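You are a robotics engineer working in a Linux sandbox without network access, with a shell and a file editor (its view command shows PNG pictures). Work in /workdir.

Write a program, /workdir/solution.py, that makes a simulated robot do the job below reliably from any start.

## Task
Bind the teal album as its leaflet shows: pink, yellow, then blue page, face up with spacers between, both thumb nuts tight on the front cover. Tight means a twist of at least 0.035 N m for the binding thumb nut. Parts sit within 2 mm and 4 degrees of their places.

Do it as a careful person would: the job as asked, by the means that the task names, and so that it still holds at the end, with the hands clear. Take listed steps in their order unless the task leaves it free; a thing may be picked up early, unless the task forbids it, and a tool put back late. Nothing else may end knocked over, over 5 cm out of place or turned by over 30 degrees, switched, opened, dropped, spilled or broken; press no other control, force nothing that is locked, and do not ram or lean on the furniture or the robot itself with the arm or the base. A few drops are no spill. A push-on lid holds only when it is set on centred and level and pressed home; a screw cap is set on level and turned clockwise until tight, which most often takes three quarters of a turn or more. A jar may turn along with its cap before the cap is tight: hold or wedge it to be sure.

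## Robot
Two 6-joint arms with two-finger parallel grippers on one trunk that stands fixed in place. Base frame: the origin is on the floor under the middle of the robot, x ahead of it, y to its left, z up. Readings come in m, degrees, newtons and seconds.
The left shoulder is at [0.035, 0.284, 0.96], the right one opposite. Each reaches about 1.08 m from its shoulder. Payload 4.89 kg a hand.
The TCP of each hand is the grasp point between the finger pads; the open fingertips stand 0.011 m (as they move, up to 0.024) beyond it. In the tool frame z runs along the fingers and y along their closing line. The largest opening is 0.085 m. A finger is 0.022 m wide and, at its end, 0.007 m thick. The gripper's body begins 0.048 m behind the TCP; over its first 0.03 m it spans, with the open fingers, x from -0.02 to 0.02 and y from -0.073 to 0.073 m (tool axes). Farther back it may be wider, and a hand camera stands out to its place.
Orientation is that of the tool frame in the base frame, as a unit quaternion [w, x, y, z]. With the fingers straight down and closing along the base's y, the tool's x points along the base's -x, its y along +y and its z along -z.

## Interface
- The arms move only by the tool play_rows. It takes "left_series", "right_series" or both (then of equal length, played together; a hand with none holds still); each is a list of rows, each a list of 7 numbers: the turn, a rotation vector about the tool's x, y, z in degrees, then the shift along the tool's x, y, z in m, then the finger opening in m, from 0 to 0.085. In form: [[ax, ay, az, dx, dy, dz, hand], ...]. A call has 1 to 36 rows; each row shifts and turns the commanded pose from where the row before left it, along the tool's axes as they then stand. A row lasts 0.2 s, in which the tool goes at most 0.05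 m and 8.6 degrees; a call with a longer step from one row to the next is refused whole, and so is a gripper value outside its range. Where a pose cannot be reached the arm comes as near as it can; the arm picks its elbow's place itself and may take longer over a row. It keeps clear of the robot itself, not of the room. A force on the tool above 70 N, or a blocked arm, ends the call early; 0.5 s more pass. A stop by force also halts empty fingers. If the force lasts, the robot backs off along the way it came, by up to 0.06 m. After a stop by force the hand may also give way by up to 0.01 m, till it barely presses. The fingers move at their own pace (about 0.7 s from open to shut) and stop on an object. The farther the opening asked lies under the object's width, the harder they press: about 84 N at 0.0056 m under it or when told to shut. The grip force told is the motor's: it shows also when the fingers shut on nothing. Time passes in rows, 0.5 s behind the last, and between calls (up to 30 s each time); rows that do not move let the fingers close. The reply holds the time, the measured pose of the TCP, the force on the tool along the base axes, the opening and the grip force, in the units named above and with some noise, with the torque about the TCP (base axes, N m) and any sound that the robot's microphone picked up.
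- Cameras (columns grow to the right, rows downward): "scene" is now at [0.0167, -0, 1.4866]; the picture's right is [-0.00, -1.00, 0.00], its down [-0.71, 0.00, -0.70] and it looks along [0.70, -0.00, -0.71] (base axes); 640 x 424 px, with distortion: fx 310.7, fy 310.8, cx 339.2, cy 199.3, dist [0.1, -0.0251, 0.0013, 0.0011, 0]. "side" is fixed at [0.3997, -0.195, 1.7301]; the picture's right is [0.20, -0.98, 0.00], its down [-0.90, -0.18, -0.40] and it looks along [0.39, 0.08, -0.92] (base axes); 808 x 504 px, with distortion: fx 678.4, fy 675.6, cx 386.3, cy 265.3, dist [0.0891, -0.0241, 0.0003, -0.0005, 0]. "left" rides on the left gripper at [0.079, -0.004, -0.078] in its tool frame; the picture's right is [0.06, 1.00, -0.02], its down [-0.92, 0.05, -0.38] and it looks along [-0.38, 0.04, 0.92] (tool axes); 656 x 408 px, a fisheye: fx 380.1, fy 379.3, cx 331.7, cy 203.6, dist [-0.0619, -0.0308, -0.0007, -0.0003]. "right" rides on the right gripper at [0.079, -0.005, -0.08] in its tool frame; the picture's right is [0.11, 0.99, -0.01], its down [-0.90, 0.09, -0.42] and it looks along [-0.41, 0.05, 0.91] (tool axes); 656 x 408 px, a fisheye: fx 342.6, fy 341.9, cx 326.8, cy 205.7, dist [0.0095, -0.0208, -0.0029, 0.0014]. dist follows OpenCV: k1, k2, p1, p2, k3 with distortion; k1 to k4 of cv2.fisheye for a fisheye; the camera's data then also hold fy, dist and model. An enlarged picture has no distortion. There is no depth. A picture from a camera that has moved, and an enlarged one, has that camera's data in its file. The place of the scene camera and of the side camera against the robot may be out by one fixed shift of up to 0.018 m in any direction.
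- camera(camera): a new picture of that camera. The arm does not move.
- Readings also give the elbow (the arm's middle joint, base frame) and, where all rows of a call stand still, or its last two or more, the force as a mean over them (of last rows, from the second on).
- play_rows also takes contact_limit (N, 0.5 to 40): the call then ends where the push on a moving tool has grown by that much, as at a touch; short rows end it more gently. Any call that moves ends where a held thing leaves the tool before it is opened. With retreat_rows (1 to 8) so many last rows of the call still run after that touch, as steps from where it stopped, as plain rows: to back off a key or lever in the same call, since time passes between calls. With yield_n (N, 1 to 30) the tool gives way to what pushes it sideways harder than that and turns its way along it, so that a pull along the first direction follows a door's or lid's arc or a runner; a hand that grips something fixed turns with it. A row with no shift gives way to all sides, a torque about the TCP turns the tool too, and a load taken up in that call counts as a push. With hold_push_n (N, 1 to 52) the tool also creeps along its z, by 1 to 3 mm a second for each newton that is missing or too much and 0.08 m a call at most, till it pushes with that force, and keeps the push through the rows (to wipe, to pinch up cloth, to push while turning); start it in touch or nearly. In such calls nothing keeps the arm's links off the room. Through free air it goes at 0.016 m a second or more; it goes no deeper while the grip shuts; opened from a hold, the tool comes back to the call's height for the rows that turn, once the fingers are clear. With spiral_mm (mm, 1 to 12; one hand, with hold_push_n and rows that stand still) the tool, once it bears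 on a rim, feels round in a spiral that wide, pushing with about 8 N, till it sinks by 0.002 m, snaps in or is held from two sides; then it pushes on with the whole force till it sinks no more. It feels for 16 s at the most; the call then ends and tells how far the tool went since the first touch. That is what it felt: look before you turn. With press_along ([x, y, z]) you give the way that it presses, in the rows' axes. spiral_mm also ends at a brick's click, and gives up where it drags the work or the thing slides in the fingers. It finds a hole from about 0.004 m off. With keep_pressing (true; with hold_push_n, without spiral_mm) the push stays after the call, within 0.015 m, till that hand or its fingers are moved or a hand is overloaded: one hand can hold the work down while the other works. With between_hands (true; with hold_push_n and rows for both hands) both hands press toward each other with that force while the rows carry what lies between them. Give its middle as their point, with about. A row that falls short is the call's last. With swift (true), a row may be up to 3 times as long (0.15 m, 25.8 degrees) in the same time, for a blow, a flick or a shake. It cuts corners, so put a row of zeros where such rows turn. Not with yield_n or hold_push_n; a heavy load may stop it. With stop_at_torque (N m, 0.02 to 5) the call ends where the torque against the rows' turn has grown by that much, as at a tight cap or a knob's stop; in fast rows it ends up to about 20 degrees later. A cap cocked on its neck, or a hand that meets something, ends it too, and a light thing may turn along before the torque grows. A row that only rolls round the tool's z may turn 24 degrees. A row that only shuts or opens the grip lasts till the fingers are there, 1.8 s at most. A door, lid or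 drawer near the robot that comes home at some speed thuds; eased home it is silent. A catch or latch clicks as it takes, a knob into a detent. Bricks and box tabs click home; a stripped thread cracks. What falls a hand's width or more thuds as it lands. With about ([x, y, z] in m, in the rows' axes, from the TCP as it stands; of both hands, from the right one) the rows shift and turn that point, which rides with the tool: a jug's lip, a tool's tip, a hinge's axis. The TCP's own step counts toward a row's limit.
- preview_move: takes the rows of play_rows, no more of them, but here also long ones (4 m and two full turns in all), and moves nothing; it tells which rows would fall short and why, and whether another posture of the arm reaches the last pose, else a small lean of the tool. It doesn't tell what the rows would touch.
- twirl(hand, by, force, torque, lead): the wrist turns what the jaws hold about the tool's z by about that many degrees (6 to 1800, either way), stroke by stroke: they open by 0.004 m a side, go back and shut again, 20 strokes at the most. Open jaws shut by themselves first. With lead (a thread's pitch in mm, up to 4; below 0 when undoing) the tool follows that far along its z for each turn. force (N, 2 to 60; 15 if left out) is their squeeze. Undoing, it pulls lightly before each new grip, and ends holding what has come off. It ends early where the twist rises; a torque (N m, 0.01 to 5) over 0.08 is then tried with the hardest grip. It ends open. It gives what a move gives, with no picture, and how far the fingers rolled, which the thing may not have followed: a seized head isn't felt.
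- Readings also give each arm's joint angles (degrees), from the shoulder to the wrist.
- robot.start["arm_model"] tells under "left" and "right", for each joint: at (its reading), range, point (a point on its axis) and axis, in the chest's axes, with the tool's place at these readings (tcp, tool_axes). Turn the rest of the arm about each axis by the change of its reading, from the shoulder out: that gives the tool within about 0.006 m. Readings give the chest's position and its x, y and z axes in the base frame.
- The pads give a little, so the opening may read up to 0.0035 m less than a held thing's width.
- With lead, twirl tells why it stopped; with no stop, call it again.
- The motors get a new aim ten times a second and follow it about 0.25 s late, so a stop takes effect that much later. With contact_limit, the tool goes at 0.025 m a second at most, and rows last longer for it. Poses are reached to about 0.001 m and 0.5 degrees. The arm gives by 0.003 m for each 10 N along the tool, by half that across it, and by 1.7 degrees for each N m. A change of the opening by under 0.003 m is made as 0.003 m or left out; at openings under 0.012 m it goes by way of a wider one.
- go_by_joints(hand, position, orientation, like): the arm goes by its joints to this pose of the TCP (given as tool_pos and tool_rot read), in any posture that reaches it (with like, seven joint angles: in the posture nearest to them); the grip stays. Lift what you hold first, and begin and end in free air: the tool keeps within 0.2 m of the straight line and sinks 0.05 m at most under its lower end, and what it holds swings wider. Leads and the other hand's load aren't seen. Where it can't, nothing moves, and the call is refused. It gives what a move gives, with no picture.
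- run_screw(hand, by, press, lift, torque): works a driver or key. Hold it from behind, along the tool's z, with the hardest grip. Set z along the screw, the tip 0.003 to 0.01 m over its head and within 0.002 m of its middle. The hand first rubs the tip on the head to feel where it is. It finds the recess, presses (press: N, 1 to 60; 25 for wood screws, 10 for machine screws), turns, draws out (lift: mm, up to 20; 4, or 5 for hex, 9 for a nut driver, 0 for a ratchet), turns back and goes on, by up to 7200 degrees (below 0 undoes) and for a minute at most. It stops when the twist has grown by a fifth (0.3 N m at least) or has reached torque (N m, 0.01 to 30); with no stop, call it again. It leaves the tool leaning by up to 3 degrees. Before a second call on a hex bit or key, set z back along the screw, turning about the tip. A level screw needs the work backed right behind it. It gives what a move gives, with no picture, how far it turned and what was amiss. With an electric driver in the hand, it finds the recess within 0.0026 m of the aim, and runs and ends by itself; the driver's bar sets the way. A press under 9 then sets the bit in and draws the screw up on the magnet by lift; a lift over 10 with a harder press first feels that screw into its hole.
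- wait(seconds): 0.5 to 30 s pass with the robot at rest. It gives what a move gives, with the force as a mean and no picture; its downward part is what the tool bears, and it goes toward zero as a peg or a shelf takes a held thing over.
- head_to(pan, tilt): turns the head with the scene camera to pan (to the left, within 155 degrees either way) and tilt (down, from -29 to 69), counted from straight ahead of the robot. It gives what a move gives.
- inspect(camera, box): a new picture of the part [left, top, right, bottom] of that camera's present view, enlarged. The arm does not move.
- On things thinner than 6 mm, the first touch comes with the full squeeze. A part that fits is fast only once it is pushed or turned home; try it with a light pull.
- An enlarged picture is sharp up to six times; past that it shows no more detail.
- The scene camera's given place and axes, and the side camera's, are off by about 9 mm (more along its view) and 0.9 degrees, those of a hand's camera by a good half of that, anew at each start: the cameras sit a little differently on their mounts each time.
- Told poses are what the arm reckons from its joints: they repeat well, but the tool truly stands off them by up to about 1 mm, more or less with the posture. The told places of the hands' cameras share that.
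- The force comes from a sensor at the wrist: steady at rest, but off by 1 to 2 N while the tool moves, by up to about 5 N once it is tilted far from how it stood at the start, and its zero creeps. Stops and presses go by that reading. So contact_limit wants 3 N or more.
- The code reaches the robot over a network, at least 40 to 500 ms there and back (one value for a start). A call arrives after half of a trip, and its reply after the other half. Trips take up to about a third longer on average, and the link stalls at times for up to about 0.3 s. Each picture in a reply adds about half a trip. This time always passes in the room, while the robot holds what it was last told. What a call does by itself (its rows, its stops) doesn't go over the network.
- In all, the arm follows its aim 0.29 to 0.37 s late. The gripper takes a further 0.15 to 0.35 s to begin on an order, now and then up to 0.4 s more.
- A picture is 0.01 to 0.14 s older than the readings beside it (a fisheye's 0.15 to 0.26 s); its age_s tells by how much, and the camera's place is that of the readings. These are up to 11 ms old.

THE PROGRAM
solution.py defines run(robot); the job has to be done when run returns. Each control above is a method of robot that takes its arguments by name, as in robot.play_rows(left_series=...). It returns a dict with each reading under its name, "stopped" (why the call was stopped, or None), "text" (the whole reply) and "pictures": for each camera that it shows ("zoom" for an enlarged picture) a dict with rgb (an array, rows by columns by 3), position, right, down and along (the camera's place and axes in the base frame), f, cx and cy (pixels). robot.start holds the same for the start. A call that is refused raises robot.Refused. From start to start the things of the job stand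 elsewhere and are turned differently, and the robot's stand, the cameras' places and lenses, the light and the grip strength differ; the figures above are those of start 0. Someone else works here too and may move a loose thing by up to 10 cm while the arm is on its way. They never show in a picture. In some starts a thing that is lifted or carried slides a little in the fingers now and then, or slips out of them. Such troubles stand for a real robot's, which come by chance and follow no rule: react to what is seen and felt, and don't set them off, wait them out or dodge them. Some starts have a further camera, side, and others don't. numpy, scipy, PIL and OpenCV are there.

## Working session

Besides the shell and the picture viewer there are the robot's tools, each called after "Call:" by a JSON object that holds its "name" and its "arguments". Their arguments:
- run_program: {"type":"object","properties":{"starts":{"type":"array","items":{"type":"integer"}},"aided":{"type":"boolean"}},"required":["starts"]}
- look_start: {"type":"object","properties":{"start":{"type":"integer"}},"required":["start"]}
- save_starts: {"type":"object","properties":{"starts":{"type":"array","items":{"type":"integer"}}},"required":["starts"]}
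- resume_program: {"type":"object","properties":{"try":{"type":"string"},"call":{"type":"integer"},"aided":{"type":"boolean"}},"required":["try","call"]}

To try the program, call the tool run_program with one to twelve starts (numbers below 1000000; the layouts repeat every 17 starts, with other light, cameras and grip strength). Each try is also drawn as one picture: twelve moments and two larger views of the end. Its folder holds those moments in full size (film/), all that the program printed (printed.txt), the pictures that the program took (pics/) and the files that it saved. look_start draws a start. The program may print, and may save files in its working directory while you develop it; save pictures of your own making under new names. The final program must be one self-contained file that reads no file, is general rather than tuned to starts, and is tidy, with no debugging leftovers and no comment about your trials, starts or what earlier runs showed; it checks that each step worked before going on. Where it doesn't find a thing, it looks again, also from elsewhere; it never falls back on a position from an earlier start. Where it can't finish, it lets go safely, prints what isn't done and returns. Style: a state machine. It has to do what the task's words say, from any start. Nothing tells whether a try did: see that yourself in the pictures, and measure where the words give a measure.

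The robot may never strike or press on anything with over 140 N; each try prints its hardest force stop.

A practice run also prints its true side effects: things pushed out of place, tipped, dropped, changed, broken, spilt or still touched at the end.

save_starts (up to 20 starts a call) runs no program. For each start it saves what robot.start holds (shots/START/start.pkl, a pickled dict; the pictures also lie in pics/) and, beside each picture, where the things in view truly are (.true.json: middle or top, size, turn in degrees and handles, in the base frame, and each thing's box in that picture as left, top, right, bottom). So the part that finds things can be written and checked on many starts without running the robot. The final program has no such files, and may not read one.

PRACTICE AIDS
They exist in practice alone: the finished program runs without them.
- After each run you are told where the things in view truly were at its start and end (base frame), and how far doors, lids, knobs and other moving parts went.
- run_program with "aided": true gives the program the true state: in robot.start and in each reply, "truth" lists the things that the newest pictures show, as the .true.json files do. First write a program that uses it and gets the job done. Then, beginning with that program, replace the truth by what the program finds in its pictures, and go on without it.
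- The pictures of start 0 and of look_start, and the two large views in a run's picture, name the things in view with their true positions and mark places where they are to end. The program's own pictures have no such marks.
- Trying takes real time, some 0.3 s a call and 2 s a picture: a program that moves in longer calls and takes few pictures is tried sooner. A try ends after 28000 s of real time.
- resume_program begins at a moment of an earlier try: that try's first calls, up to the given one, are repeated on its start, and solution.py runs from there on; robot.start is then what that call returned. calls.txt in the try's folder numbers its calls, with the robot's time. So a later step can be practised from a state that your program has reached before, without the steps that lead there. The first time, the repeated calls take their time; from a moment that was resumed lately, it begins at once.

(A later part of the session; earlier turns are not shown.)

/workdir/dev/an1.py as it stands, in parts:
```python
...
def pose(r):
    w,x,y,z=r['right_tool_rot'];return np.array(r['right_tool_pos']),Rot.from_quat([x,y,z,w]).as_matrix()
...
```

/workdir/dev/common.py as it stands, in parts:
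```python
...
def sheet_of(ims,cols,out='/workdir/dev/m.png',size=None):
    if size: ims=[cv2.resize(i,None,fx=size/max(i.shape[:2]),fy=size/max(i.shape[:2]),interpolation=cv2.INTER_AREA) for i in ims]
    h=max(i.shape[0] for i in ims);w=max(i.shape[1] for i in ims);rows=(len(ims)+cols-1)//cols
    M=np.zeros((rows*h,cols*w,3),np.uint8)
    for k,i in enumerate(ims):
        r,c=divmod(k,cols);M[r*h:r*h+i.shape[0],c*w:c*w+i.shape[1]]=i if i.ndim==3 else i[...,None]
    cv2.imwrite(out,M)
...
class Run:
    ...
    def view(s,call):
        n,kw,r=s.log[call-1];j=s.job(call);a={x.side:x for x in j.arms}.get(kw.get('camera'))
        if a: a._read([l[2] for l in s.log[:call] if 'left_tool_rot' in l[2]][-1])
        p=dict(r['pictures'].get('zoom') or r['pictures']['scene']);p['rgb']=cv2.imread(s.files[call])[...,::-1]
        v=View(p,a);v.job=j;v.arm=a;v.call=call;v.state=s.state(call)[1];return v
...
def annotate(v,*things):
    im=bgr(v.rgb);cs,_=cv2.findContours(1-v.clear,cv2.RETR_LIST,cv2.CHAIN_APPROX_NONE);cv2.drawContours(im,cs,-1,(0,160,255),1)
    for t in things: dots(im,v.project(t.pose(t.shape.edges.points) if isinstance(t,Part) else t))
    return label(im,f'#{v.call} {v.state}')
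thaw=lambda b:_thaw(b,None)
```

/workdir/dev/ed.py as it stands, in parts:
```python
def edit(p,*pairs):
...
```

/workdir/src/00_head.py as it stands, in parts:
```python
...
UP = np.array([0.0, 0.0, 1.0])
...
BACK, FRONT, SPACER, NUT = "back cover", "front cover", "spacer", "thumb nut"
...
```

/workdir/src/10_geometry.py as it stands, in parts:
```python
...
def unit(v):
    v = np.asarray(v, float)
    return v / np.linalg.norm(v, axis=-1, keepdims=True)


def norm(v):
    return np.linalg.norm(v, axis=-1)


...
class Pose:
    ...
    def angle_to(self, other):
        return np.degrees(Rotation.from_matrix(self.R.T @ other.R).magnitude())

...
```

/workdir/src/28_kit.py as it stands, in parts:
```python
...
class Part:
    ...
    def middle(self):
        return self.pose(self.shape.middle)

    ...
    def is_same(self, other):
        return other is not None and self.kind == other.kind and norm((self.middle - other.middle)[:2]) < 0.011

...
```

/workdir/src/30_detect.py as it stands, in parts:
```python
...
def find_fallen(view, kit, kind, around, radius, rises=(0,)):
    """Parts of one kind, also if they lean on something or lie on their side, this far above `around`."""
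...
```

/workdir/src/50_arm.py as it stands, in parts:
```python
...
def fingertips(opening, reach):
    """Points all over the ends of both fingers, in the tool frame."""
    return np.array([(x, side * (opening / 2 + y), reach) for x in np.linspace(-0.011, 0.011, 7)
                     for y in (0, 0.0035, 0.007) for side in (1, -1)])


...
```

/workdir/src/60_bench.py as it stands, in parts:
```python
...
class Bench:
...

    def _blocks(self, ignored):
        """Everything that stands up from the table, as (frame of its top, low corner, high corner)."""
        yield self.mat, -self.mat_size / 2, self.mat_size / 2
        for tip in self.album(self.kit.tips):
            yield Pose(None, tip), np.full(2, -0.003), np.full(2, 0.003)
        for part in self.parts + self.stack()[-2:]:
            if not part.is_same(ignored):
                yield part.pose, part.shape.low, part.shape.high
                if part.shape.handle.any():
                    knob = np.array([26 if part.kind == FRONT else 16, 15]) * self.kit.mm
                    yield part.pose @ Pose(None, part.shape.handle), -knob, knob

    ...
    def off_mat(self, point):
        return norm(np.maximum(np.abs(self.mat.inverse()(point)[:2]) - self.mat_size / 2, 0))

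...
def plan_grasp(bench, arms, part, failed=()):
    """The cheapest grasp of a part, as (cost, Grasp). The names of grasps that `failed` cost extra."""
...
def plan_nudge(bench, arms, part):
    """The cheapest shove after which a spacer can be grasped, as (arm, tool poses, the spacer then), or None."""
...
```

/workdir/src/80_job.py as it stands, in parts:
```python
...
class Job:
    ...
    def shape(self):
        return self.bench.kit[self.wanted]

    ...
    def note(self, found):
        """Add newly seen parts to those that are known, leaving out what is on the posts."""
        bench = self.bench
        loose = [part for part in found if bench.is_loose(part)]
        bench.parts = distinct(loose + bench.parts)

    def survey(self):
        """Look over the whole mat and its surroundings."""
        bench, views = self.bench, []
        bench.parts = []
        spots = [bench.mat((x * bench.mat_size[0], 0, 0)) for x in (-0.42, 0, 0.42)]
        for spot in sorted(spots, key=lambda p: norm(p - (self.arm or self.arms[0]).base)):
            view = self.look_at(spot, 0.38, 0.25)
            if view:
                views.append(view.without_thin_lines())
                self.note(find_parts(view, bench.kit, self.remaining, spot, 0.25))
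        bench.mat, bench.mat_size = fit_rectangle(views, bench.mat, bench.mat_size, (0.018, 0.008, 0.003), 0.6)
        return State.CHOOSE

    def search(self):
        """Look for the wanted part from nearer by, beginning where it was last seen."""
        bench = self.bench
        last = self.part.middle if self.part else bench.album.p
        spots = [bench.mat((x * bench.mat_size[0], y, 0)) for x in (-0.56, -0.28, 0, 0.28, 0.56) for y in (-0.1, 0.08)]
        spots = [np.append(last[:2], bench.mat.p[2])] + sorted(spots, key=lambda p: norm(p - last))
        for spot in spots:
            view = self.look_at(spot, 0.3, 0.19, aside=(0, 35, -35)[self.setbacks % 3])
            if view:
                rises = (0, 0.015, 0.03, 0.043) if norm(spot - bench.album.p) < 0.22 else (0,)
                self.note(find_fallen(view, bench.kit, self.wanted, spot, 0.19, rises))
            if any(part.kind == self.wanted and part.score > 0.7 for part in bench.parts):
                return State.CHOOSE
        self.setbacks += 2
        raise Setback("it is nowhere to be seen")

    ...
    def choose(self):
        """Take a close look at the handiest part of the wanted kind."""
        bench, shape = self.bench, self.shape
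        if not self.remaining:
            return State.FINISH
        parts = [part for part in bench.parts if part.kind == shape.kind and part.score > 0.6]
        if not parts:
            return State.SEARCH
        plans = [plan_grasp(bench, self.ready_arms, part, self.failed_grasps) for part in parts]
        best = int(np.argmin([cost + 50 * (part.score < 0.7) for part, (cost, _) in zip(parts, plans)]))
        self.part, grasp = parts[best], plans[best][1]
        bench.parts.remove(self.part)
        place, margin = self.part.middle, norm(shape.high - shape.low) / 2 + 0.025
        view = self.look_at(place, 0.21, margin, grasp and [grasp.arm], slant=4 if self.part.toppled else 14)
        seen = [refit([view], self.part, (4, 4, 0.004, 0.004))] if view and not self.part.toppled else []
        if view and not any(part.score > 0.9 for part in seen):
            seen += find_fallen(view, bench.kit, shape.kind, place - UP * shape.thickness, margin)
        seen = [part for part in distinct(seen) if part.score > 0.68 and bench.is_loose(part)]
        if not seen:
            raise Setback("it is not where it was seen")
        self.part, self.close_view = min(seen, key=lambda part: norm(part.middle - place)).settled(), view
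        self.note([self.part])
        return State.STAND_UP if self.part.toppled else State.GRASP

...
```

```bash
cd /workdir && cat src/10_geometry.py src/20_view.py src/25_fit.py; cat dev/common.py; cat dev/t.py; cat dev/build.sh
```

```text
# ---------------------------------------------------------------- geometry

def unit(v):
    v = np.asarray(v, float)
    return v / np.linalg.norm(v, axis=-1, keepdims=True)


def norm(v):
    return np.linalg.norm(v, axis=-1)


def bearing(v):
    return np.degrees(np.arctan2(v[1], v[0]))


def level(degrees):
    """The horizontal unit vector with this bearing."""
    return np.array([np.cos(np.radians(degrees)), np.sin(np.radians(degrees)), 0.0])


def angle_between(a, b):
    return np.degrees(np.arccos(np.clip(unit(a) @ unit(b), -1, 1)))


def turn(axis, degrees):
    return Rotation.from_rotvec(unit(axis) * degrees, degrees=True).as_matrix()


def swing(a, b):
    """The smallest rotation that takes direction a to direction b."""
    axis = np.cross(a, b)
    return np.eye(3) if norm(axis) < 1e-9 else turn(axis, angle_between(a, b))


def pointing_down(heading):
    """Tool axes with the fingers down and the hand camera toward this bearing."""
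    x = level(heading)
    return np.column_stack([x, np.cross(x, UP), -UP])


def box_corners(low, high):
    return np.array(list(itertools.product(*zip(low, high))), float)


class Pose:
    """A rigid transform: R holds the axes as columns, p is the origin."""

    def __init__(self, R=None, p=(0, 0, 0)):
        self.R = np.eye(3) if R is None else np.array(R, float)
        self.p = np.array(p, float)

    @staticmethod
    def from_vector(v):
        return Pose(Rotation.from_rotvec(v[:3]).as_matrix(), v[3:6])

    def __matmul__(self, other):
        return Pose(self.R @ other.R, self(other.p))

    def __call__(self, points):
        return np.asarray(points, float) @ self.R.T + self.p

    def inverse(self):
        return Pose(self.R.T, -self.R.T @ self.p)

    def shifted(self, by):
        return Pose(self.R, self.p + by)

    def at_height(self, z):
        return Pose(self.R, [self.p[0], self.p[1], z])

    def levelled(self):
        return Pose(swing(self.R[:, 2], UP) @ self.R, self.p)

    def angle_to(self, other):
        return np.degrees(Rotation.from_matrix(self.R.T @ other.R).magnitude())

    @property
    def tilt(self):
        return angle_between(self.R[:, 2], UP)

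    @property
    def yaw(self):
        return bearing(self.R[:, 0])


HALF_TURN = Pose(turn(UP, 180))


# ---------------------------------------------------------------- pictures

class View:
    """A picture with its camera. A hand camera's view also knows its arm."""

    def __init__(self, picture, arm=None):
        self.rgb = np.asarray(picture["rgb"], np.float32)
        axes = np.column_stack([picture["right"], picture["down"], picture["along"]])
        self.told = Pose(Rotation.from_matrix(axes).as_matrix(), picture["position"])
        self.focal = np.array([picture["f"], picture.get("fy", picture["f"])], float)
        self.centre = np.array([picture["cx"], picture["cy"]], float)
        self.model = picture.get("model")
        self.dist = picture.get("dist")
        self.size = np.array(self.rgb.shape[1::-1])
        self.clear = np.ones(self.rgb.shape[:2], np.uint8)
        self.pose = self.told
        self.tool = None
        self.cast = np.ones(3)
        if arm is not None:
            self.recalibrated(arm)
            self._mask_fingers(arm.width)

    def recalibrated(self, arm):
        self.pose = self.told @ arm.camera_error
        self.tool = self.told @ arm.camera_told.inverse()
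        self.cast = arm.colour_cast
        return self

    def _mask_fingers(self, width):
        for corners in finger_hulls(width):
            outline = cv2.convexHull(np.clip(self.project(self.tool(corners)), -2e4, 2e4).astype(np.int32))
            cv2.fillConvexPoly(self.clear, outline, 0)

    def without_thin_lines(self):
        view = copy.copy(self)
        view.rgb = cv2.morphologyEx(self.rgb, cv2.MORPH_OPEN, np.ones((5, 5), np.uint8))
        return view

    def pixels(self, local):
        """Pixels of points that are given in the camera's own axes."""
        xy = local[..., :2] / np.maximum(local[..., 2:], 1e-4)
        r = np.maximum(norm(xy), 1e-9)[..., None]
        if self.model == "fisheye":
            a = np.arctan(r)
            xy = xy / r * a * (1 + sum(k * a ** (2 * i + 2) for i, k in enumerate(self.dist)))
        elif self.dist is not None:
            r2 = np.minimum(r * r, 2.5)
            xy = xy * (1 + self.dist[0] * r2 + self.dist[1] * r2 * r2)
        return xy * self.focal + self.centre

    def project(self, points):
        return self.pixels((np.asarray(points, float) - self.pose.p) @ self.pose.R)

    def rays(self, pixels):
        """Directions in the base frame, for any picture but a whole fisheye's."""
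        seen = (np.asarray(pixels, float) - self.centre) / self.focal
        xy = seen
        if self.dist is not None:
            for _ in range(8):
                r2 = norm(xy)[..., None] ** 2
                xy = seen / (1 + self.dist[0] * r2 + self.dist[1] * r2 * r2)
        return unit(np.concatenate([xy, np.ones_like(xy[..., :1])], -1)) @ self.pose.R.T

    def on_level(self, pixels, z):
        rays = self.rays(pixels)
        return self.pose.p + rays * (z - self.pose.p[2]) / rays[..., 2:]

    def sample(self, points):
        """Colours at a 2-D array of points, and whether each point is in clear view."""
        px = self.project(points).astype(np.float32)
        colours = cv2.remap(self.rgb, px, None, cv2.INTER_LINEAR, borderMode=cv2.BORDER_REPLICATE)
        return colours, cv2.remap(self.clear, px, None, cv2.INTER_NEAREST) > 0

    def pixel_size(self, point):
        return norm(np.asarray(point) - self.pose.p) / self.focal[0]


class Plan:
    """A view redrawn as seen straight onto the x-y plane of a frame."""

    def __init__(self, view, frame, half_size, step):
        self.view, self.frame, self.step = view, frame, step
        self.half = np.round(np.broadcast_to(half_size, 2) / step).astype(int)
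        grid = np.stack(np.meshgrid(*(np.arange(2 * n + 1) for n in self.half)), -1)
        self.rgb, self.clear = view.sample(self.points(grid))

    def points(self, pixels):
        xy = (np.asarray(pixels, float) - self.half) * self.step
        return self.frame(np.concatenate([xy, np.zeros_like(xy[..., :1])], -1))

    def pixels(self, points):
        return self.frame.inverse()(points)[..., :2] / self.step + self.half


# ---------------------------------------------------------------- fitting outlines to pictures

class Edges:
    """Points along the rim of a face, each with the direction that leaves the face."""

    def __init__(self, points, normals):
        self.points, self.normals = np.array(points, float), np.array(normals, float)

    @staticmethod
    def circle(centre, radius, count=32, hole=False):
        spokes = np.array([level(360 * k / count) for k in range(count)])
        return Edges(centre + radius * spokes, -spokes if hole else spokes)

    @staticmethod
    def polygon(corners, spacing=0.002):
        """Corners go anticlockwise."""
        points, normals = [], []
        for a, b in zip(corners, np.roll(corners, -1, 0)):
            for t in np.linspace(0, 1, int(norm(b - a) / spacing) + 2)[1:-1]:
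                points.append(a + t * (b - a))
                normals.append(unit(np.cross(b - a, UP)))
        return Edges(points, normals)

    @staticmethod
    def rectangle(x_low, x_high, width, z=0.0, spacing=0.002):
        y = width / 2
        return Edges.polygon(np.array([(x_low, -y, z), (x_high, -y, z), (x_high, y, z), (x_low, y, z)]), spacing)

    def __add__(self, other):
        return Edges(np.vstack([self.points, other.points]), np.vstack([self.normals, other.normals]))


def trace_edges(view, edges, pose, reach, share=0.35):
    """Walk off the face at each edge point and find the first clear change of colour.

    Returns how far along its normal each change lies (nan for none), and which points are in view."""
    points, normals = pose(edges.points), edges.normals @ pose.R.T
    pixel = view.pixel_size(points.mean(0))
    reach = max(reach, 2.5 * pixel) + 2 * pixel
    offsets = np.arange(-reach, reach, pixel / 2)
    walk = points[:, None] + offsets[:, None] * normals[:, None]
    aside = np.cross(normals, pose.R[:, 2])[:, None] * pixel
    samples = [view.sample(walk + k * aside) for k in (-1, 0, 1)]
    colours = np.sqrt(np.mean([c for c, _ in samples], 0) + 8)
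    seen = samples[1][1].all(1)
    slope = norm(ndimage.gaussian_filter1d(colours, 1.5, axis=1, order=1, mode="nearest"))
    least = np.maximum(share * slope.max(1, keepdims=True), max(0.05, 4 * np.percentile(slope, 30)))
    peaks = (slope[:, 1:-1] >= slope[:, :-2]) & (slope[:, 1:-1] > slope[:, 2:]) & (slope[:, 1:-1] > least)
    peaks[:, :2] = peaks[:, -2:] = False
    rows, first = np.arange(len(points)), peaks.argmax(1) + 1
    before, top, after = (slope[rows, first + k] for k in (-1, 0, 1))
    exact = offsets[first] + pixel / 4 * (after - before) / np.maximum(2 * top - before - after, 1e-6)
    return np.where(peaks.any(1) & seen, exact, np.nan), seen


def fit_edges(views, edges, pose, freedom, reaches=(0.003, 0.0015, 0.0007), share=0.35):
    """Move a pose until its edges lie on those in the pictures.

    freedom: how far the pose is expected to be off, as (tilt, turn in degrees; sideways, height in m)."""
    tilt, spin, side, height = freedom
    spread = np.array([*np.radians([tilt, tilt, spin]), side, side, height])
    middle = pose(edges.points.mean(0))

    def moved(x):
        R = Rotation.from_rotvec(x[:3] * spread[:3]).as_matrix()
        return Pose(R @ pose.R, middle + R @ (pose.p - middle) + x[3:] * spread[3:])

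    x = np.zeros(6)
    for reach in reaches:
        now, marks = moved(x), []
        for view in views:
            offsets, _ = trace_edges(view, edges, now, reach, share)
            hit = np.isfinite(offsets)
            points, normals = edges.points[hit], edges.normals[hit]
            along = view.project(now(points + 1e-4 * np.cross(normals, UP))) - view.project(now(points))
            marks.append((view, points, view.project(now(points + offsets[hit, None] * normals)),
                          unit(along)[:, ::-1] * (1, -1)))

        def gaps(x):
            at = moved(x)
            return np.concatenate([((v.project(at(p)) - px) * n).sum(1) for v, p, px, n in marks])

        for _ in range(6):
            gap = gaps(x)
            if len(gap) < 8:
                return moved(x)
            slopes = np.column_stack([(gaps(x + 1e-3 * e) - gap) / 1e-3 for e in np.eye(6)])
            width = max(1.0, 2.5 * np.median(np.abs(gap)))
            weighted = slopes.T / (1 + (gap / width) ** 2) ** 2 / (2 * width) ** 2
            x = x - np.linalg.solve(weighted @ slopes + np.eye(6), weighted @ gap + x)
    return moved(x)


def edge_support(view, edges, pose, tolerance=0.0004, share=0.35):
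    """The share of the edge points in view that lie on an edge, and the share that is in view."""
    tolerance = max(tolerance, 1.2 * view.pixel_size(pose.p))
    offsets, seen = trace_edges(view, edges, pose, 2 * tolerance, share)
    return np.sum(np.abs(offsets) < tolerance) / max(seen.sum(), 1), seen.mean()


def fit_rectangle(views, frame, size, reaches, share=0.35):
    """Adjust the middle, turn and size of a level rectangle at a known height to the pictures."""
    for reach in reaches:
        edges = Edges.rectangle(-size[0] / 2, size[0] / 2, size[1], spacing=size[0] / 100)
        sides = edges.normals @ np.array([level(a) for a in (0, 90, 180, 270)]).T > 0.9
        effects = np.tile(np.column_stack([sides, np.cross(edges.points, edges.normals)[:, 2]]), (len(views), 1))
        offsets = np.concatenate([trace_edges(view, edges, frame, reach, share)[0] for view in views])
        hit = np.isfinite(offsets)
        x = least_squares(lambda x: np.r_[effects[hit] @ x - offsets[hit], 0.01 * x] / (0.2 * reach),
                          np.zeros(5), loss="cauchy").x
        frame = frame @ Pose(turn(UP, np.degrees(x[4])), [*(x[:2] - x[2:4]) / 2, 0])
        size = size + x[:2] + x[2:4]
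    return frame, size
import glob,pickle,sys,types,time
import numpy as np
np.set_printoptions(suppress=True,linewidth=200,precision=4)
for f in sorted(glob.glob('/workdir/src/*.py')): exec(compile(open(f).read(),f,'exec'))
DATA=sorted(glob.glob('/workdir/runs/00[67]_*/data.pkl'),key=lambda f:int(f.split('start')[1].split('/')[0]))
class FakeRobot:
    def __init__(s,start): s.start=start
def load(f,cal=True):
    d=pickle.load(open(f,'rb')); d['n']=int(f.split('start')[1].split('/')[0])
    d['arms']={s:Arm(FakeRobot(d['start']),s) for s in('left','right')}
    for s,a in d['arms'].items():
        a.camera_told=Pose(*d['mount'][s])
    if cal:
        d['cal']=pickle.load(open(f.replace('data.pkl','cal.pkl'),'rb'))
        for s,c in d['cal'].items(): d['arms'][s].camera_error=Pose(*c['err'])
    d['th']=lambda n:[t for t in d['truth'] if n in t['name']]
    b=d['th']('back cover')[0]; d['F']=Pose(turn(UP,b['yaw']),[*b['centre'][:2],b['foot_top_z'][0]])
    def views(tag,side=None):
        o=[]
        for s in d['shots']:
            if s['tag'].startswith(tag) and side in(None,s['cam']):
                a=d['arms'].get(s['cam'])
                if a: a.width=s['width']
                v=View(s['pic'],a); v.shot=s; o.append(v)
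        return o
    d['views']=views
    if cal:
        for s in d['cal']:
            v=views('cal',s)[1];fr,size,_=cover_dots(v,d['F'].at_height(d['cal'][s]['z']))
            d['arms'][s].colour_cast=colour_cast(v,fr,size)
        d['kit']=Kit(0.128*{3:.9998,5:.9949,7:.9829,9:.9504,11:.9942,12:.9462,13:1.0009,15:.9984,19:.949}[d['n']])
        d['zm']=d['cal']['right']['z']-0.003
    return d
def bgr(x): return np.ascontiguousarray(np.clip(x,0,255).astype(np.uint8)[...,::-1])
def sheet_of(ims,cols,out='/workdir/dev/m.png',size=None):
    if size: ims=[cv2.resize(i,None,fx=size/max(i.shape[:2]),fy=size/max(i.shape[:2]),interpolation=cv2.INTER_AREA) for i in ims]
    h=max(i.shape[0] for i in ims);w=max(i.shape[1] for i in ims);rows=(len(ims)+cols-1)//cols
    M=np.zeros((rows*h,cols*w,3),np.uint8)
    for k,i in enumerate(ims):
        r,c=divmod(k,cols);M[r*h:r*h+i.shape[0],c*w:c*w+i.shape[1]]=i if i.ndim==3 else i[...,None]
    cv2.imwrite(out,M)
def label(im,t):
    cv2.putText(im,t,(3,14),0,0.5,(0,0,0),3);cv2.putText(im,t,(3,14),0,0.5,(255,255,255),1);return im
def dots(im,px,c=(0,0,255),r=1):
    for p in np.reshape(px,(-1,2)):
        if np.all(np.abs(p)<5000): cv2.circle(im,tuple(np.round(p*16).astype(int)),int(r*16),c,-1,cv2.LINE_AA,4)
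    return im
exec(open('/workdir/dev/tail.py').read())
class Run:
    def __init__(s,name):
        s.dir=glob.glob(f'/workdir/runs/{name}')[0];d=pickle.load(open(s.dir+'/log.pkl','rb'));s.log=d['log'];s.states=d['states'];s.start=d['start']
        s.name=s.dir.split('/')[-1]
        fs=sorted((f for f in glob.glob(s.dir+'/pics/*.png') if not f.split('/')[-1].startswith('000')),key=lambda f:int(f.split('/')[-1].split('_')[0]))
        s.files={}
        for cam in ('zoom','scene'):
            calls=[k+1 for k,l in enumerate(s.log) if isinstance(l[2],dict) and cam in l[2]['pictures']]
            s.files.update(zip(calls[::-1],[f for f in fs if cam in f][::-1]))
    def state(s,call): return [x for x in s.states if x[0]<call][-1]
    def job(s,call,after=False):
        x=[x for x in s.states if x[0]>=call] if after else None
        return _thaw((x[0] if x else s.state(call))[2],None)
    def view(s,call):
        n,kw,r=s.log[call-1];j=s.job(call);a={x.side:x for x in j.arms}.get(kw.get('camera'))
        if a: a._read([l[2] for l in s.log[:call] if 'left_tool_rot' in l[2]][-1])
        p=dict(r['pictures'].get('zoom') or r['pictures']['scene']);p['rgb']=cv2.imread(s.files[call])[...,::-1]
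        v=View(p,a);v.job=j;v.arm=a;v.call=call;v.state=s.state(call)[1];return v
    def views(s,state=None): return [s.view(c) for c in sorted(s.files) if state in (None,s.state(c)[1])]
    def show(s,a,b):
        for k in range(a,b+1):
            n,kw,r=s.log[k-1]
            if isinstance(r,str): print(k,n,r);continue
            side=kw.get('hand') or ('left' if 'left_series' in kw else 'right' if 'right_series' in kw else None)
            if side: print(k,n,len(kw.get(side+'_series',[])),{a:b for a,b in kw.items() if 'series' not in a and a!='hand'},'t',r['clock'],r[side+'_tool_pos'],'F',r[side+'_ft_force'],'T',r[side+'_wrist_torque'],'w',r[side+'_gripper_width'],r[side+'_grip_force'],(r['stopped'] or '')[:60])
def annotate(v,*things):
    im=bgr(v.rgb);cs,_=cv2.findContours(1-v.clear,cv2.RETR_LIST,cv2.CHAIN_APPROX_NONE);cv2.drawContours(im,cs,-1,(0,160,255),1)
    for t in things: dots(im,v.project(t.pose(t.shape.edges.points) if isinstance(t,Part) else t))
    return label(im,f'#{v.call} {v.state}')
thaw=lambda b:_thaw(b,None)
from common import *
r=Run('021_start21')
for c in [c for c in sorted(r.files) if 390<=c<=475]:
    v=r.view(c); b=v.job.bench; t=time.time()
    P=find_fallen(v,b.kit,NUT,v.on_level(v.size/2,b.mat.p[2]),0.19,(0,))
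    if P: print(c,[(p.pose(-UP*0.0053).round(4).tolist(),round(bearing(p.pose.R[:,2])) if p.toppled else 'up',round(float(p.score),2),bool(b.is_loose(p)), bool(plan_stand_up(b,v.job.arms,p))) for p in P],round(time.time()-t,1))
for d in sorted(glob.glob('/workdir/runs/021_*')):
    r=Run(d.split('/')[-1]); s=[s for s in r.states if s[1]=='CHOOSE']
    if not s: continue
    j=thaw(s[0][2]); b=j.bench
    for p in b.parts:
        if not b.is_loose(p): print('not loose',p.kind,p.middle)
        t=time.time(); c,g=plan_grasp(b,j.ready_arms,p.settled())
        if c>9:
            n=None if g else plan_nudge(b,j.ready_arms,p.settled())
            print(r.name,p.kind,p.middle.round(3),round(p.score,2),round(c,1),n and (n[0].side,'lean',round(180-n[1][0].tilt),'turn',round(n[2].pose.angle_to(p.pose)),((n[1][-1].p-n[1][0].p)*1e3).round(),'depth %.1f'%(1e3*(p.pose.p[2]-n[1][0](fingertips(0,.0238))[:,2].min())),'then %.1f'%plan_grasp(b,j.ready_arms,n[2])[0]),round(time.time()-t,1))
#!/bin/bash
# build.sh [final] | build.sh resume RUN CALL [experiment.py]
cd /workdir; cat src/*.py > solution.py
[ "$1" = final ] || cat dev/tail.py >> solution.py
if [ "$1" = resume ]; then python3 - "$2" "$3" >> solution.py <<'P'
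import sys,pickle,base64,zlib
s=[s for s in pickle.load(open(f'/workdir/runs/{sys.argv[1]}/log.pkl','rb'))['states'] if s[0]==int(sys.argv[2])][-1]
print('_RESUME =',repr((s[1],base64.b64encode(zlib.compress(s[2])).decode())))
P
[ -n "$4" ] && cat "$4" >> solution.py; fi
python3 -m py_compile solution.py && wc solution.py; rm -rf __pycache__
```

```bash
cd /workdir/dev && cat ed.py tail.py && cat > e1.py <<'E'
from ed import edit
edit('60_bench.py',
('''    def _blocks(self, ignored):''','''    def behind_post(self, view, part):
        """Whether the end of a post stands in the line of sight to something that was seen."""
        return norm(np.cross(self.album(self.kit.tips) - view.pose.p, unit(part.middle - view.pose.p))).min() < 0.016

    def forget(self, part):
        self.parts = [other for other in self.parts if not other.is_same(part)]

    def _blocks(self, ignored):'''))
edit('80_job.py',
('''    def survey(self):''','''    def wanted_in(self, view, around, radius, rises=(0,)):
        """Parts of the wanted kind in a picture, however they lie."""
        return [part for part in find_fallen(view, self.bench.kit, self.wanted, around, radius, rises)
                if not (part.toppled and self.bench.behind_post(view, part))]

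    def survey(self):'''),
('self.note(find_fallen(view, bench.kit, self.wanted, spot, 0.19, rises))','self.note(self.wanted_in(view, spot, 0.19, rises))'),
('seen += find_fallen(view, bench.kit, shape.kind, place - UP * shape.thickness, margin)','seen += self.wanted_in(view, place - UP * shape.thickness, margin)'))
E
python3 e1.py; cat > t.py <<'E'
from common import *
def rep(tag,j,p):
    b=j.bench;t=time.time(); c,g=plan_grasp(b,j.ready_arms,p)
    n=plan_nudge(b,j.ready_arms,p)
    print(tag,p.kind,p.middle.round(3),'tilt %.0f'%p.pose.tilt,'off %.1f'%(1e3*b.off_mat(p.middle)),round(p.score,2),round(c,1),g and 'depth %.1f'%(1e3*g.depth),n and (n[0].side,'lean',round(180-n[1][0].tilt),'turn',round(n[2].pose.angle_to(p.pose)),((n[1][-1].p-n[1][0].p)*1e3).round(),'depth %.1f'%(1e3*(p.pose.p[2]-n[1][0](fingertips(0,.0238))[:,2].min())),'then %.1f'%plan_grasp(b,j.ready_arms,n[2])[0]),round(time.time()-t,1))
for d in sorted(glob.glob('/workdir/runs/021_*')):
    r=Run(d.split('/')[-1])
    for s in r.states:
        if s[1]=='GRASP':
            j=thaw(s[2])
            if j.part.kind==SPACER and plan_grasp(j.bench,j.ready_arms,j.part)[0]>4: rep(f'{r.name} {s[0]}',j,j.part)
E
python3 t.py
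```

```text
def edit(p,*pairs):
    p='/workdir/src/'+p; s=open(p).read()
    for a,b in pairs:
        if isinstance(a,tuple):
            i=s.index(a[0]); j=s.index(a[1],i) if a[1] else len(s); s=s[:i]+b+s[j:]
        else:
            assert s.count(a)==1,(p,a,s.count(a)); s=s.replace(a,b)
    open(p,'w').write(s)


# ---- dev wrapper
import pickle, traceback, time as _time, base64, io, zlib
class _Rec:
    def __init__(s, robot):
        s._r = robot; s.start = robot.start; s.Refused = robot.Refused; s.log = []; s.notes = []
    def __getattr__(s, name):
        if name.startswith('_'): raise AttributeError(name)
        def call(**kw):
            try: r = getattr(s._r, name)(**kw)
            except s.Refused as e:
                s.log.append((name, kw, str(e))); s.notes.append(f'   #{len(s.log)} REFUSED {e}'); raise
            q = dict(r); q['pictures'] = {k: {a: b for a, b in p.items() if a != 'rgb'} for k, p in (r.get('pictures') or {}).items()}
            s.log.append((name, kw, q))
            if r.get('stopped') or name == 'twirl': s.notes.append(f'   #{len(s.log)} {r["stopped"]}'[:110])
            for l in r['text'].split('\n'):
                if 'sound' in l or 'heard' in l: s.notes.append(f'   #{len(s.log)} {l}')
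            return r
        return call
def _freeze(o):
    class P(pickle.Pickler):
        def persistent_id(s, x):
            if isinstance(x, _Rec): return 'robot'
            if isinstance(x, np.ndarray) and x.size > 100000: return 'big'
            if isinstance(x, type) and x.__name__ in ('Job','Arm','Pose','Bench','Kit','Shape','Part','Edges','View'): return x.__name__
    b = io.BytesIO(); P(b, 2).dump(o); return b.getvalue()
def _thaw(b, robot):
    class U(pickle.Unpickler):
        def persistent_load(s, k): return robot if k == 'robot' else None if k == 'big' else globals()[k]
    return U(io.BytesIO(b)).load()
_RESUME = None
_EXPERIMENT = None
def run(robot):
    R = _Rec(robot); states = []
    import builtins
    def _print(*a):
        R.notes.append('   > ' + ' '.join(map(str, a)))
        if str(a[0])[:1].isupper(): builtins.print(*a)
    globals()['print'] = _print
    try:
        if _RESUME:
            job = _thaw(zlib.decompress(base64.b64decode(_RESUME[1])), R); state = State[_RESUME[0]]
            states.append((0, state.name, _freeze(job)))
            if _EXPERIMENT: state = _EXPERIMENT(job) or State.END
        else:
            job = Job(R); state = State.ORIENT
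        while state is not State.END:
            states.append((len(R.log), state.name, _freeze(job)))
            a = job.arm
            R.notes.append('#%d t%.0f cpu%.0f %s %s %s' % (len(R.log), max(x.reply['clock'] for x in job.arms), _time.process_time(), state.name, job.wanted, a.side + ' w%.1f F%s' % (a.width * 1e3, a.force) if a else '')
                + (' hold %s tilt %.1f' % ((job.hold.p * 1e3).round(1), 180 - job.hold.tilt) if job.hold else '') + (' album %s %.1f' % ((job.bench.album.p * 1e3).round(1), job.bench.album.yaw) if state.name in ('THREAD', 'MOUNT', 'SURVEY', 'FINISH') else ''))
            state = job.step(state)
    except Exception:
        print(traceback.format_exc()[-900:])
    finally:
        open('notes.txt', 'w').write('\n'.join(R.notes) + '\n')
        st = dict(robot.start); st['pictures'] = {k: {a: (b if a != 'rgb' else np.shape(b)) for a, b in p.items()} for k, p in (st.get('pictures') or {}).items()}
        pickle.dump(dict(start=st, log=R.log, states=states), open('log.pkl', 'wb'))
021_start18 173 spacer [ 0.992 -0.079  0.752] tilt 9 off 0.0 0.94 9.6 depth 4.2 ('right', 'lean', 45, 'turn', 40, array([-16.,  43.,   0.]), 'depth 4.2', 'then 5.6') 3.4
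021_start20 228 spacer [ 1.051 -0.135  0.746] tilt 1 off 0.0 0.99 100 None ('right', 'lean', 45, 'turn', 80, array([-86.,   2.,   0.]), 'depth 5.4', 'then 5.0') 1.8
021_start20 240 spacer [ 1.049 -0.138  0.746] tilt 0 off 0.0 0.99 100 None ('right', 'lean', 35, 'turn', 60, array([-38., -54.,   0.]), 'depth 5.6', 'then 9.7') 1.8
021_start20 252 spacer [ 1.043 -0.148  0.747] tilt 1 off 0.0 1.0 7.5 depth 6.4 ('right', 'lean', 55, 'turn', 0, array([-3., -6.,  0.]), 'depth 5.6', 'then 7.5') 2.2
021_start20 258 spacer [ 1.042 -0.148  0.747] tilt 1 off 0.0 1.0 7.5 depth 6.4 ('right', 'lean', 55, 'turn', 0, array([-3., -6.,  0.]), 'depth 5.7', 'then 7.5') 2.1
021_start22 52 spacer [0.581 0.287 0.75 ] tilt 3 off 16.4 0.92 100 None ('right', 'lean', 25, 'turn', 0, array([-5.,  5.,  0.]), 'depth 4.5', 'then 1.4') 1.5
021_start22 172 spacer [0.587 0.282 0.748] tilt 2 off 8.8 0.99 100 None ('left', 'lean', 25, 'turn', 20, array([-15.,  17.,   0.]), 'depth -0.5', 'then 2.7') 13.6
021_start22 185 spacer [ 1.073 -0.174  0.754] tilt 9 off 16.1 0.96 100 None ('right', 'lean', 55, 'turn', 60, array([-20., -64.,   0.]), 'depth 4.9', 'then 6.6') 1.8
021_start22 255 spacer [0.586 0.284 0.749] tilt 2 off 10.2 1.0 100 None ('right', 'lean', 25, 'turn', 0, array([-7.,  9.,  0.]), 'depth 1.4', 'then 1.4') 3.0
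021_start22 268 spacer [0.585 0.286 0.749] tilt 0 off 12.8 0.98 100 None ('right', 'lean', 25, 'turn', 0, array([-7.,  9.,  0.]), 'depth 2.5', 'then 1.4') 3.1
021_start24 158 spacer [ 0.771 -0.158  0.741] tilt 8 off 17.1 1.0 12.5 depth 4.2 ('right', 'lean', 35, 'turn', 0, array([-4., -5.,  0.]), 'depth 4.3', 'then 4.0') 2.1
021_start24 171 spacer [ 1.015 -0.103  0.745] tilt 10 off 20.9 1.0 6.6 depth 6.3 ('right', 'lean', 45, 'turn', 0, array([-4.,  6.,  0.]), 'depth 6.9', 'then 6.6') 1.1
021_start27 213 spacer [ 1.023 -0.217  0.743] tilt 1 off 0.0 1.0 4.9 depth 6.5 ('right', 'lean', 25, 'turn', 0, array([-5.,  5.,  0.]), 'depth 5.6', 'then 4.9') 1.8
021_start28 217 spacer [ 1.012 -0.112  0.754] tilt 0 off 0.0 1.0 16.1 depth 6.4 ('right', 'lean', 25, 'turn', 60, array([-58.,  32.,   0.]), 'depth 5.6', 'then 5.1') 1.8
021_start32 216 spacer [ 0.933 -0.209  0.759] tilt 27 off 7.5 1.0 100 None ('right', 'lean', 25, 'turn', 20, array([21.,  9.,  0.]), 'depth -2.8', 'then 48.4') 2.6
021_start32 222 spacer [ 0.933 -0.209  0.758] tilt 27 off 7.5 1.0 100 None None 2.4
```

```bash
cd /workdir/dev && cat gr.py pics.py; sed -n '/^#15[0-9] /,/^#18[0-9] /p' ../runs/021_start24/notes.txt | head -30; sed -n '/^#21[0-9] /,/^#24[0-9] /p' ../runs/021_start32/notes.txt | head -30; python3 - <<'E'
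from common import *
ims=[]
for n,a,b in (('021_start24',155,170),('021_start32',214,232),('021_start22',170,183)):
    r=Run(n)
    for c in [c for c in sorted(r.files) if a<=c<=b][:3]:
        v=r.view(c); ims.append(annotate(v))
sheet_of(ims,3,size=480)
E
```

```text
from common import *
# grasps of spacers: plan and outcome
ims=[]
for name in sys.argv[1:]:
  for d in sorted(glob.glob('/workdir/runs/'+name)):
    r=Run(d.split('/')[-1])
    for k,(c,st,_) in enumerate(r.states[:-1]):
        if st!='GRASP': continue
        j=thaw(r.states[k][2]); j2=thaw(r.states[k+1][2]); end=r.states[k+1][0]
        if j.wanted!=SPACER: continue
        closes=[i+1 for i in range(c,end) if r.log[i][0]=='play_rows' and list(r.log[i][1].values())[0][0][6]==0]
        if not closes: continue
        a=j2.arm; w=r.log[closes[0]-1][2][a.side+'_gripper_width']; g=r.log[closes[0]-1][2][a.side+'_grip_force']; a._read(r.log[closes[0]-2][2])
        P=j2.part.pose; T=P.inverse()@a.pose
        tips=T(np.array([(x,0,fingertip_reach(0.017)) for x in (-0.011,0.011)]))[:,2]*1e3
        ok=r.states[k+1][1]!='RECOVER'
        pitch=np.degrees(np.arcsin(T.R[1,2])); tw=np.degrees(np.arcsin(T.R[0,0]))
        if ok and tips.min()<-5.5 and abs(pitch)<3 and abs(tw)<3 and P.tilt<8: continue
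        print(r.name[4:],closes[0],a.side[0],'OK ' if ok else 'BAD','tips',tips.round(1),'pitch %.0f twist %.0f shift %.0f'%(pitch,tw,T((0,0,.024))[1]*1e3),'roll %.0f slope %.0f'%tuple(np.degrees(np.arcsin(P.R[2,:2]))),'top-mat %.1f'%((P.p[2]-j.bench.mat.p[2])*1e3),'w %.1f>%.1f'%(a.width*1e3,w*1e3),g,'sc %.2f'%j2.part.score,(a.reply['stopped'] or '')[:17])
        if not ok:
            v=r.view(max(x for x in r.files if x<closes[0])); ims.append(label(annotate(v,j2.part),' '*16+r.name[4:]))
if ims: sheet_of(ims,min(4,len(ims)),size=450)
from common import *
r=Run(sys.argv[1]);calls=[]
for a in sys.argv[2:]:
    lo,hi=(a.split('-')*2)[:2];calls+=[c for c in sorted(r.files) if int(lo)<=c<=int(hi)]
ims=[]
for c in calls:
    v=r.view(c);j=v.job;T=[]
    if j.bench:
        T.append(j.bench.album(j.bench.kit.tips))
        if j.hold and v.tool: T.append(Part(j.shape,v.tool@j.hold))
        elif v.state=='GRASP': T.append(j.part)
    ims.append(annotate(v,*T))
sheet_of(ims,min(4,len(ims)),size=480 if len(ims)>3 else 620)
#153 t331 cpu21 VERIFY yellow page left w35.7 F[0.  0.1 0.6]
#155 t334 cpu21 CHOOSE spacer left w85.3 F[-0.86  0.1   0.41]
#158 t346 cpu22 GRASP spacer right w85.3 F[ 0.05  0.29 -0.86]
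   #164 stopped in row 11 (right hand): the force on the tool changed by as much as was asked; the commanded p
   #166 stopped in row 3 (right hand): the held thing left the tool; the commanded pose is now the measured on
   #167 heard: thud
   > GRASP, spacer: the fingers did not close on it
#167 t362 cpu22 RECOVER spacer right w24.9 F[ 0.01 -0.14 -0.91]
#169 t366 cpu22 CHOOSE spacer right w24.9 F[-0.3 -0.6 -0.4]
#171 t371 cpu23 GRASP spacer right w85.3 F[-0.64  1.65 -1.76]
#179 t388 cpu23 ALIGN spacer right w17.1 F[-0.6  2.9 -3.2] hold [-4.  -0.4 20.7] tilt 35.0
   > held 1.0
#181 t392 cpu24 THREAD spacer right w17.1 F[-0.83  3.   -3.51] hold [-3.3 -0.1 21.4] tilt 36.5 album [689.2 122.4 743.6] -38.4
#211 t487 cpu31 VERIFY blue page left w32.4 F[ 0.3  0.1 -0.7]
#213 t490 cpu32 CHOOSE spacer left w85.2 F[-0.41  0.43 -0.06]
#216 t503 cpu33 GRASP spacer right w85.2 F[ 0.61 -0.43  0.18]
   > GRASP, spacer: it is no longer between the fingers
#218 t508 cpu34 RECOVER spacer right w76.0 F[-1.07 -0.83  1.87]
#220 t511 cpu34 CHOOSE spacer right w76.0 F[-1.5 -0.7  1.9]
#222 t515 cpu34 GRASP spacer right w85.2 F[ 0.18 -0.67 -0.08]
   #229 stopped in row 2 (right hand): the held thing left the tool; the commanded pose is now the measured on
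   > GRASP, spacer: the fingers did not close on it
#230 t532 cpu35 RECOVER spacer right w76.0 F[-1.14 -0.27  2.9 ]
#232 t535 cpu35 CHOOSE spacer right w76.0 F[-1.1 -0.6  1.7]
#234 t539 cpu37 GRASP spacer right w85.2 F[ 0.2  -0.36  0.01]
#242 t556 cpu37 ALIGN spacer right w17.5 F[-0.4  0.  -0.7] hold [ 0.7  0.2 18.1] tilt 4.8
```

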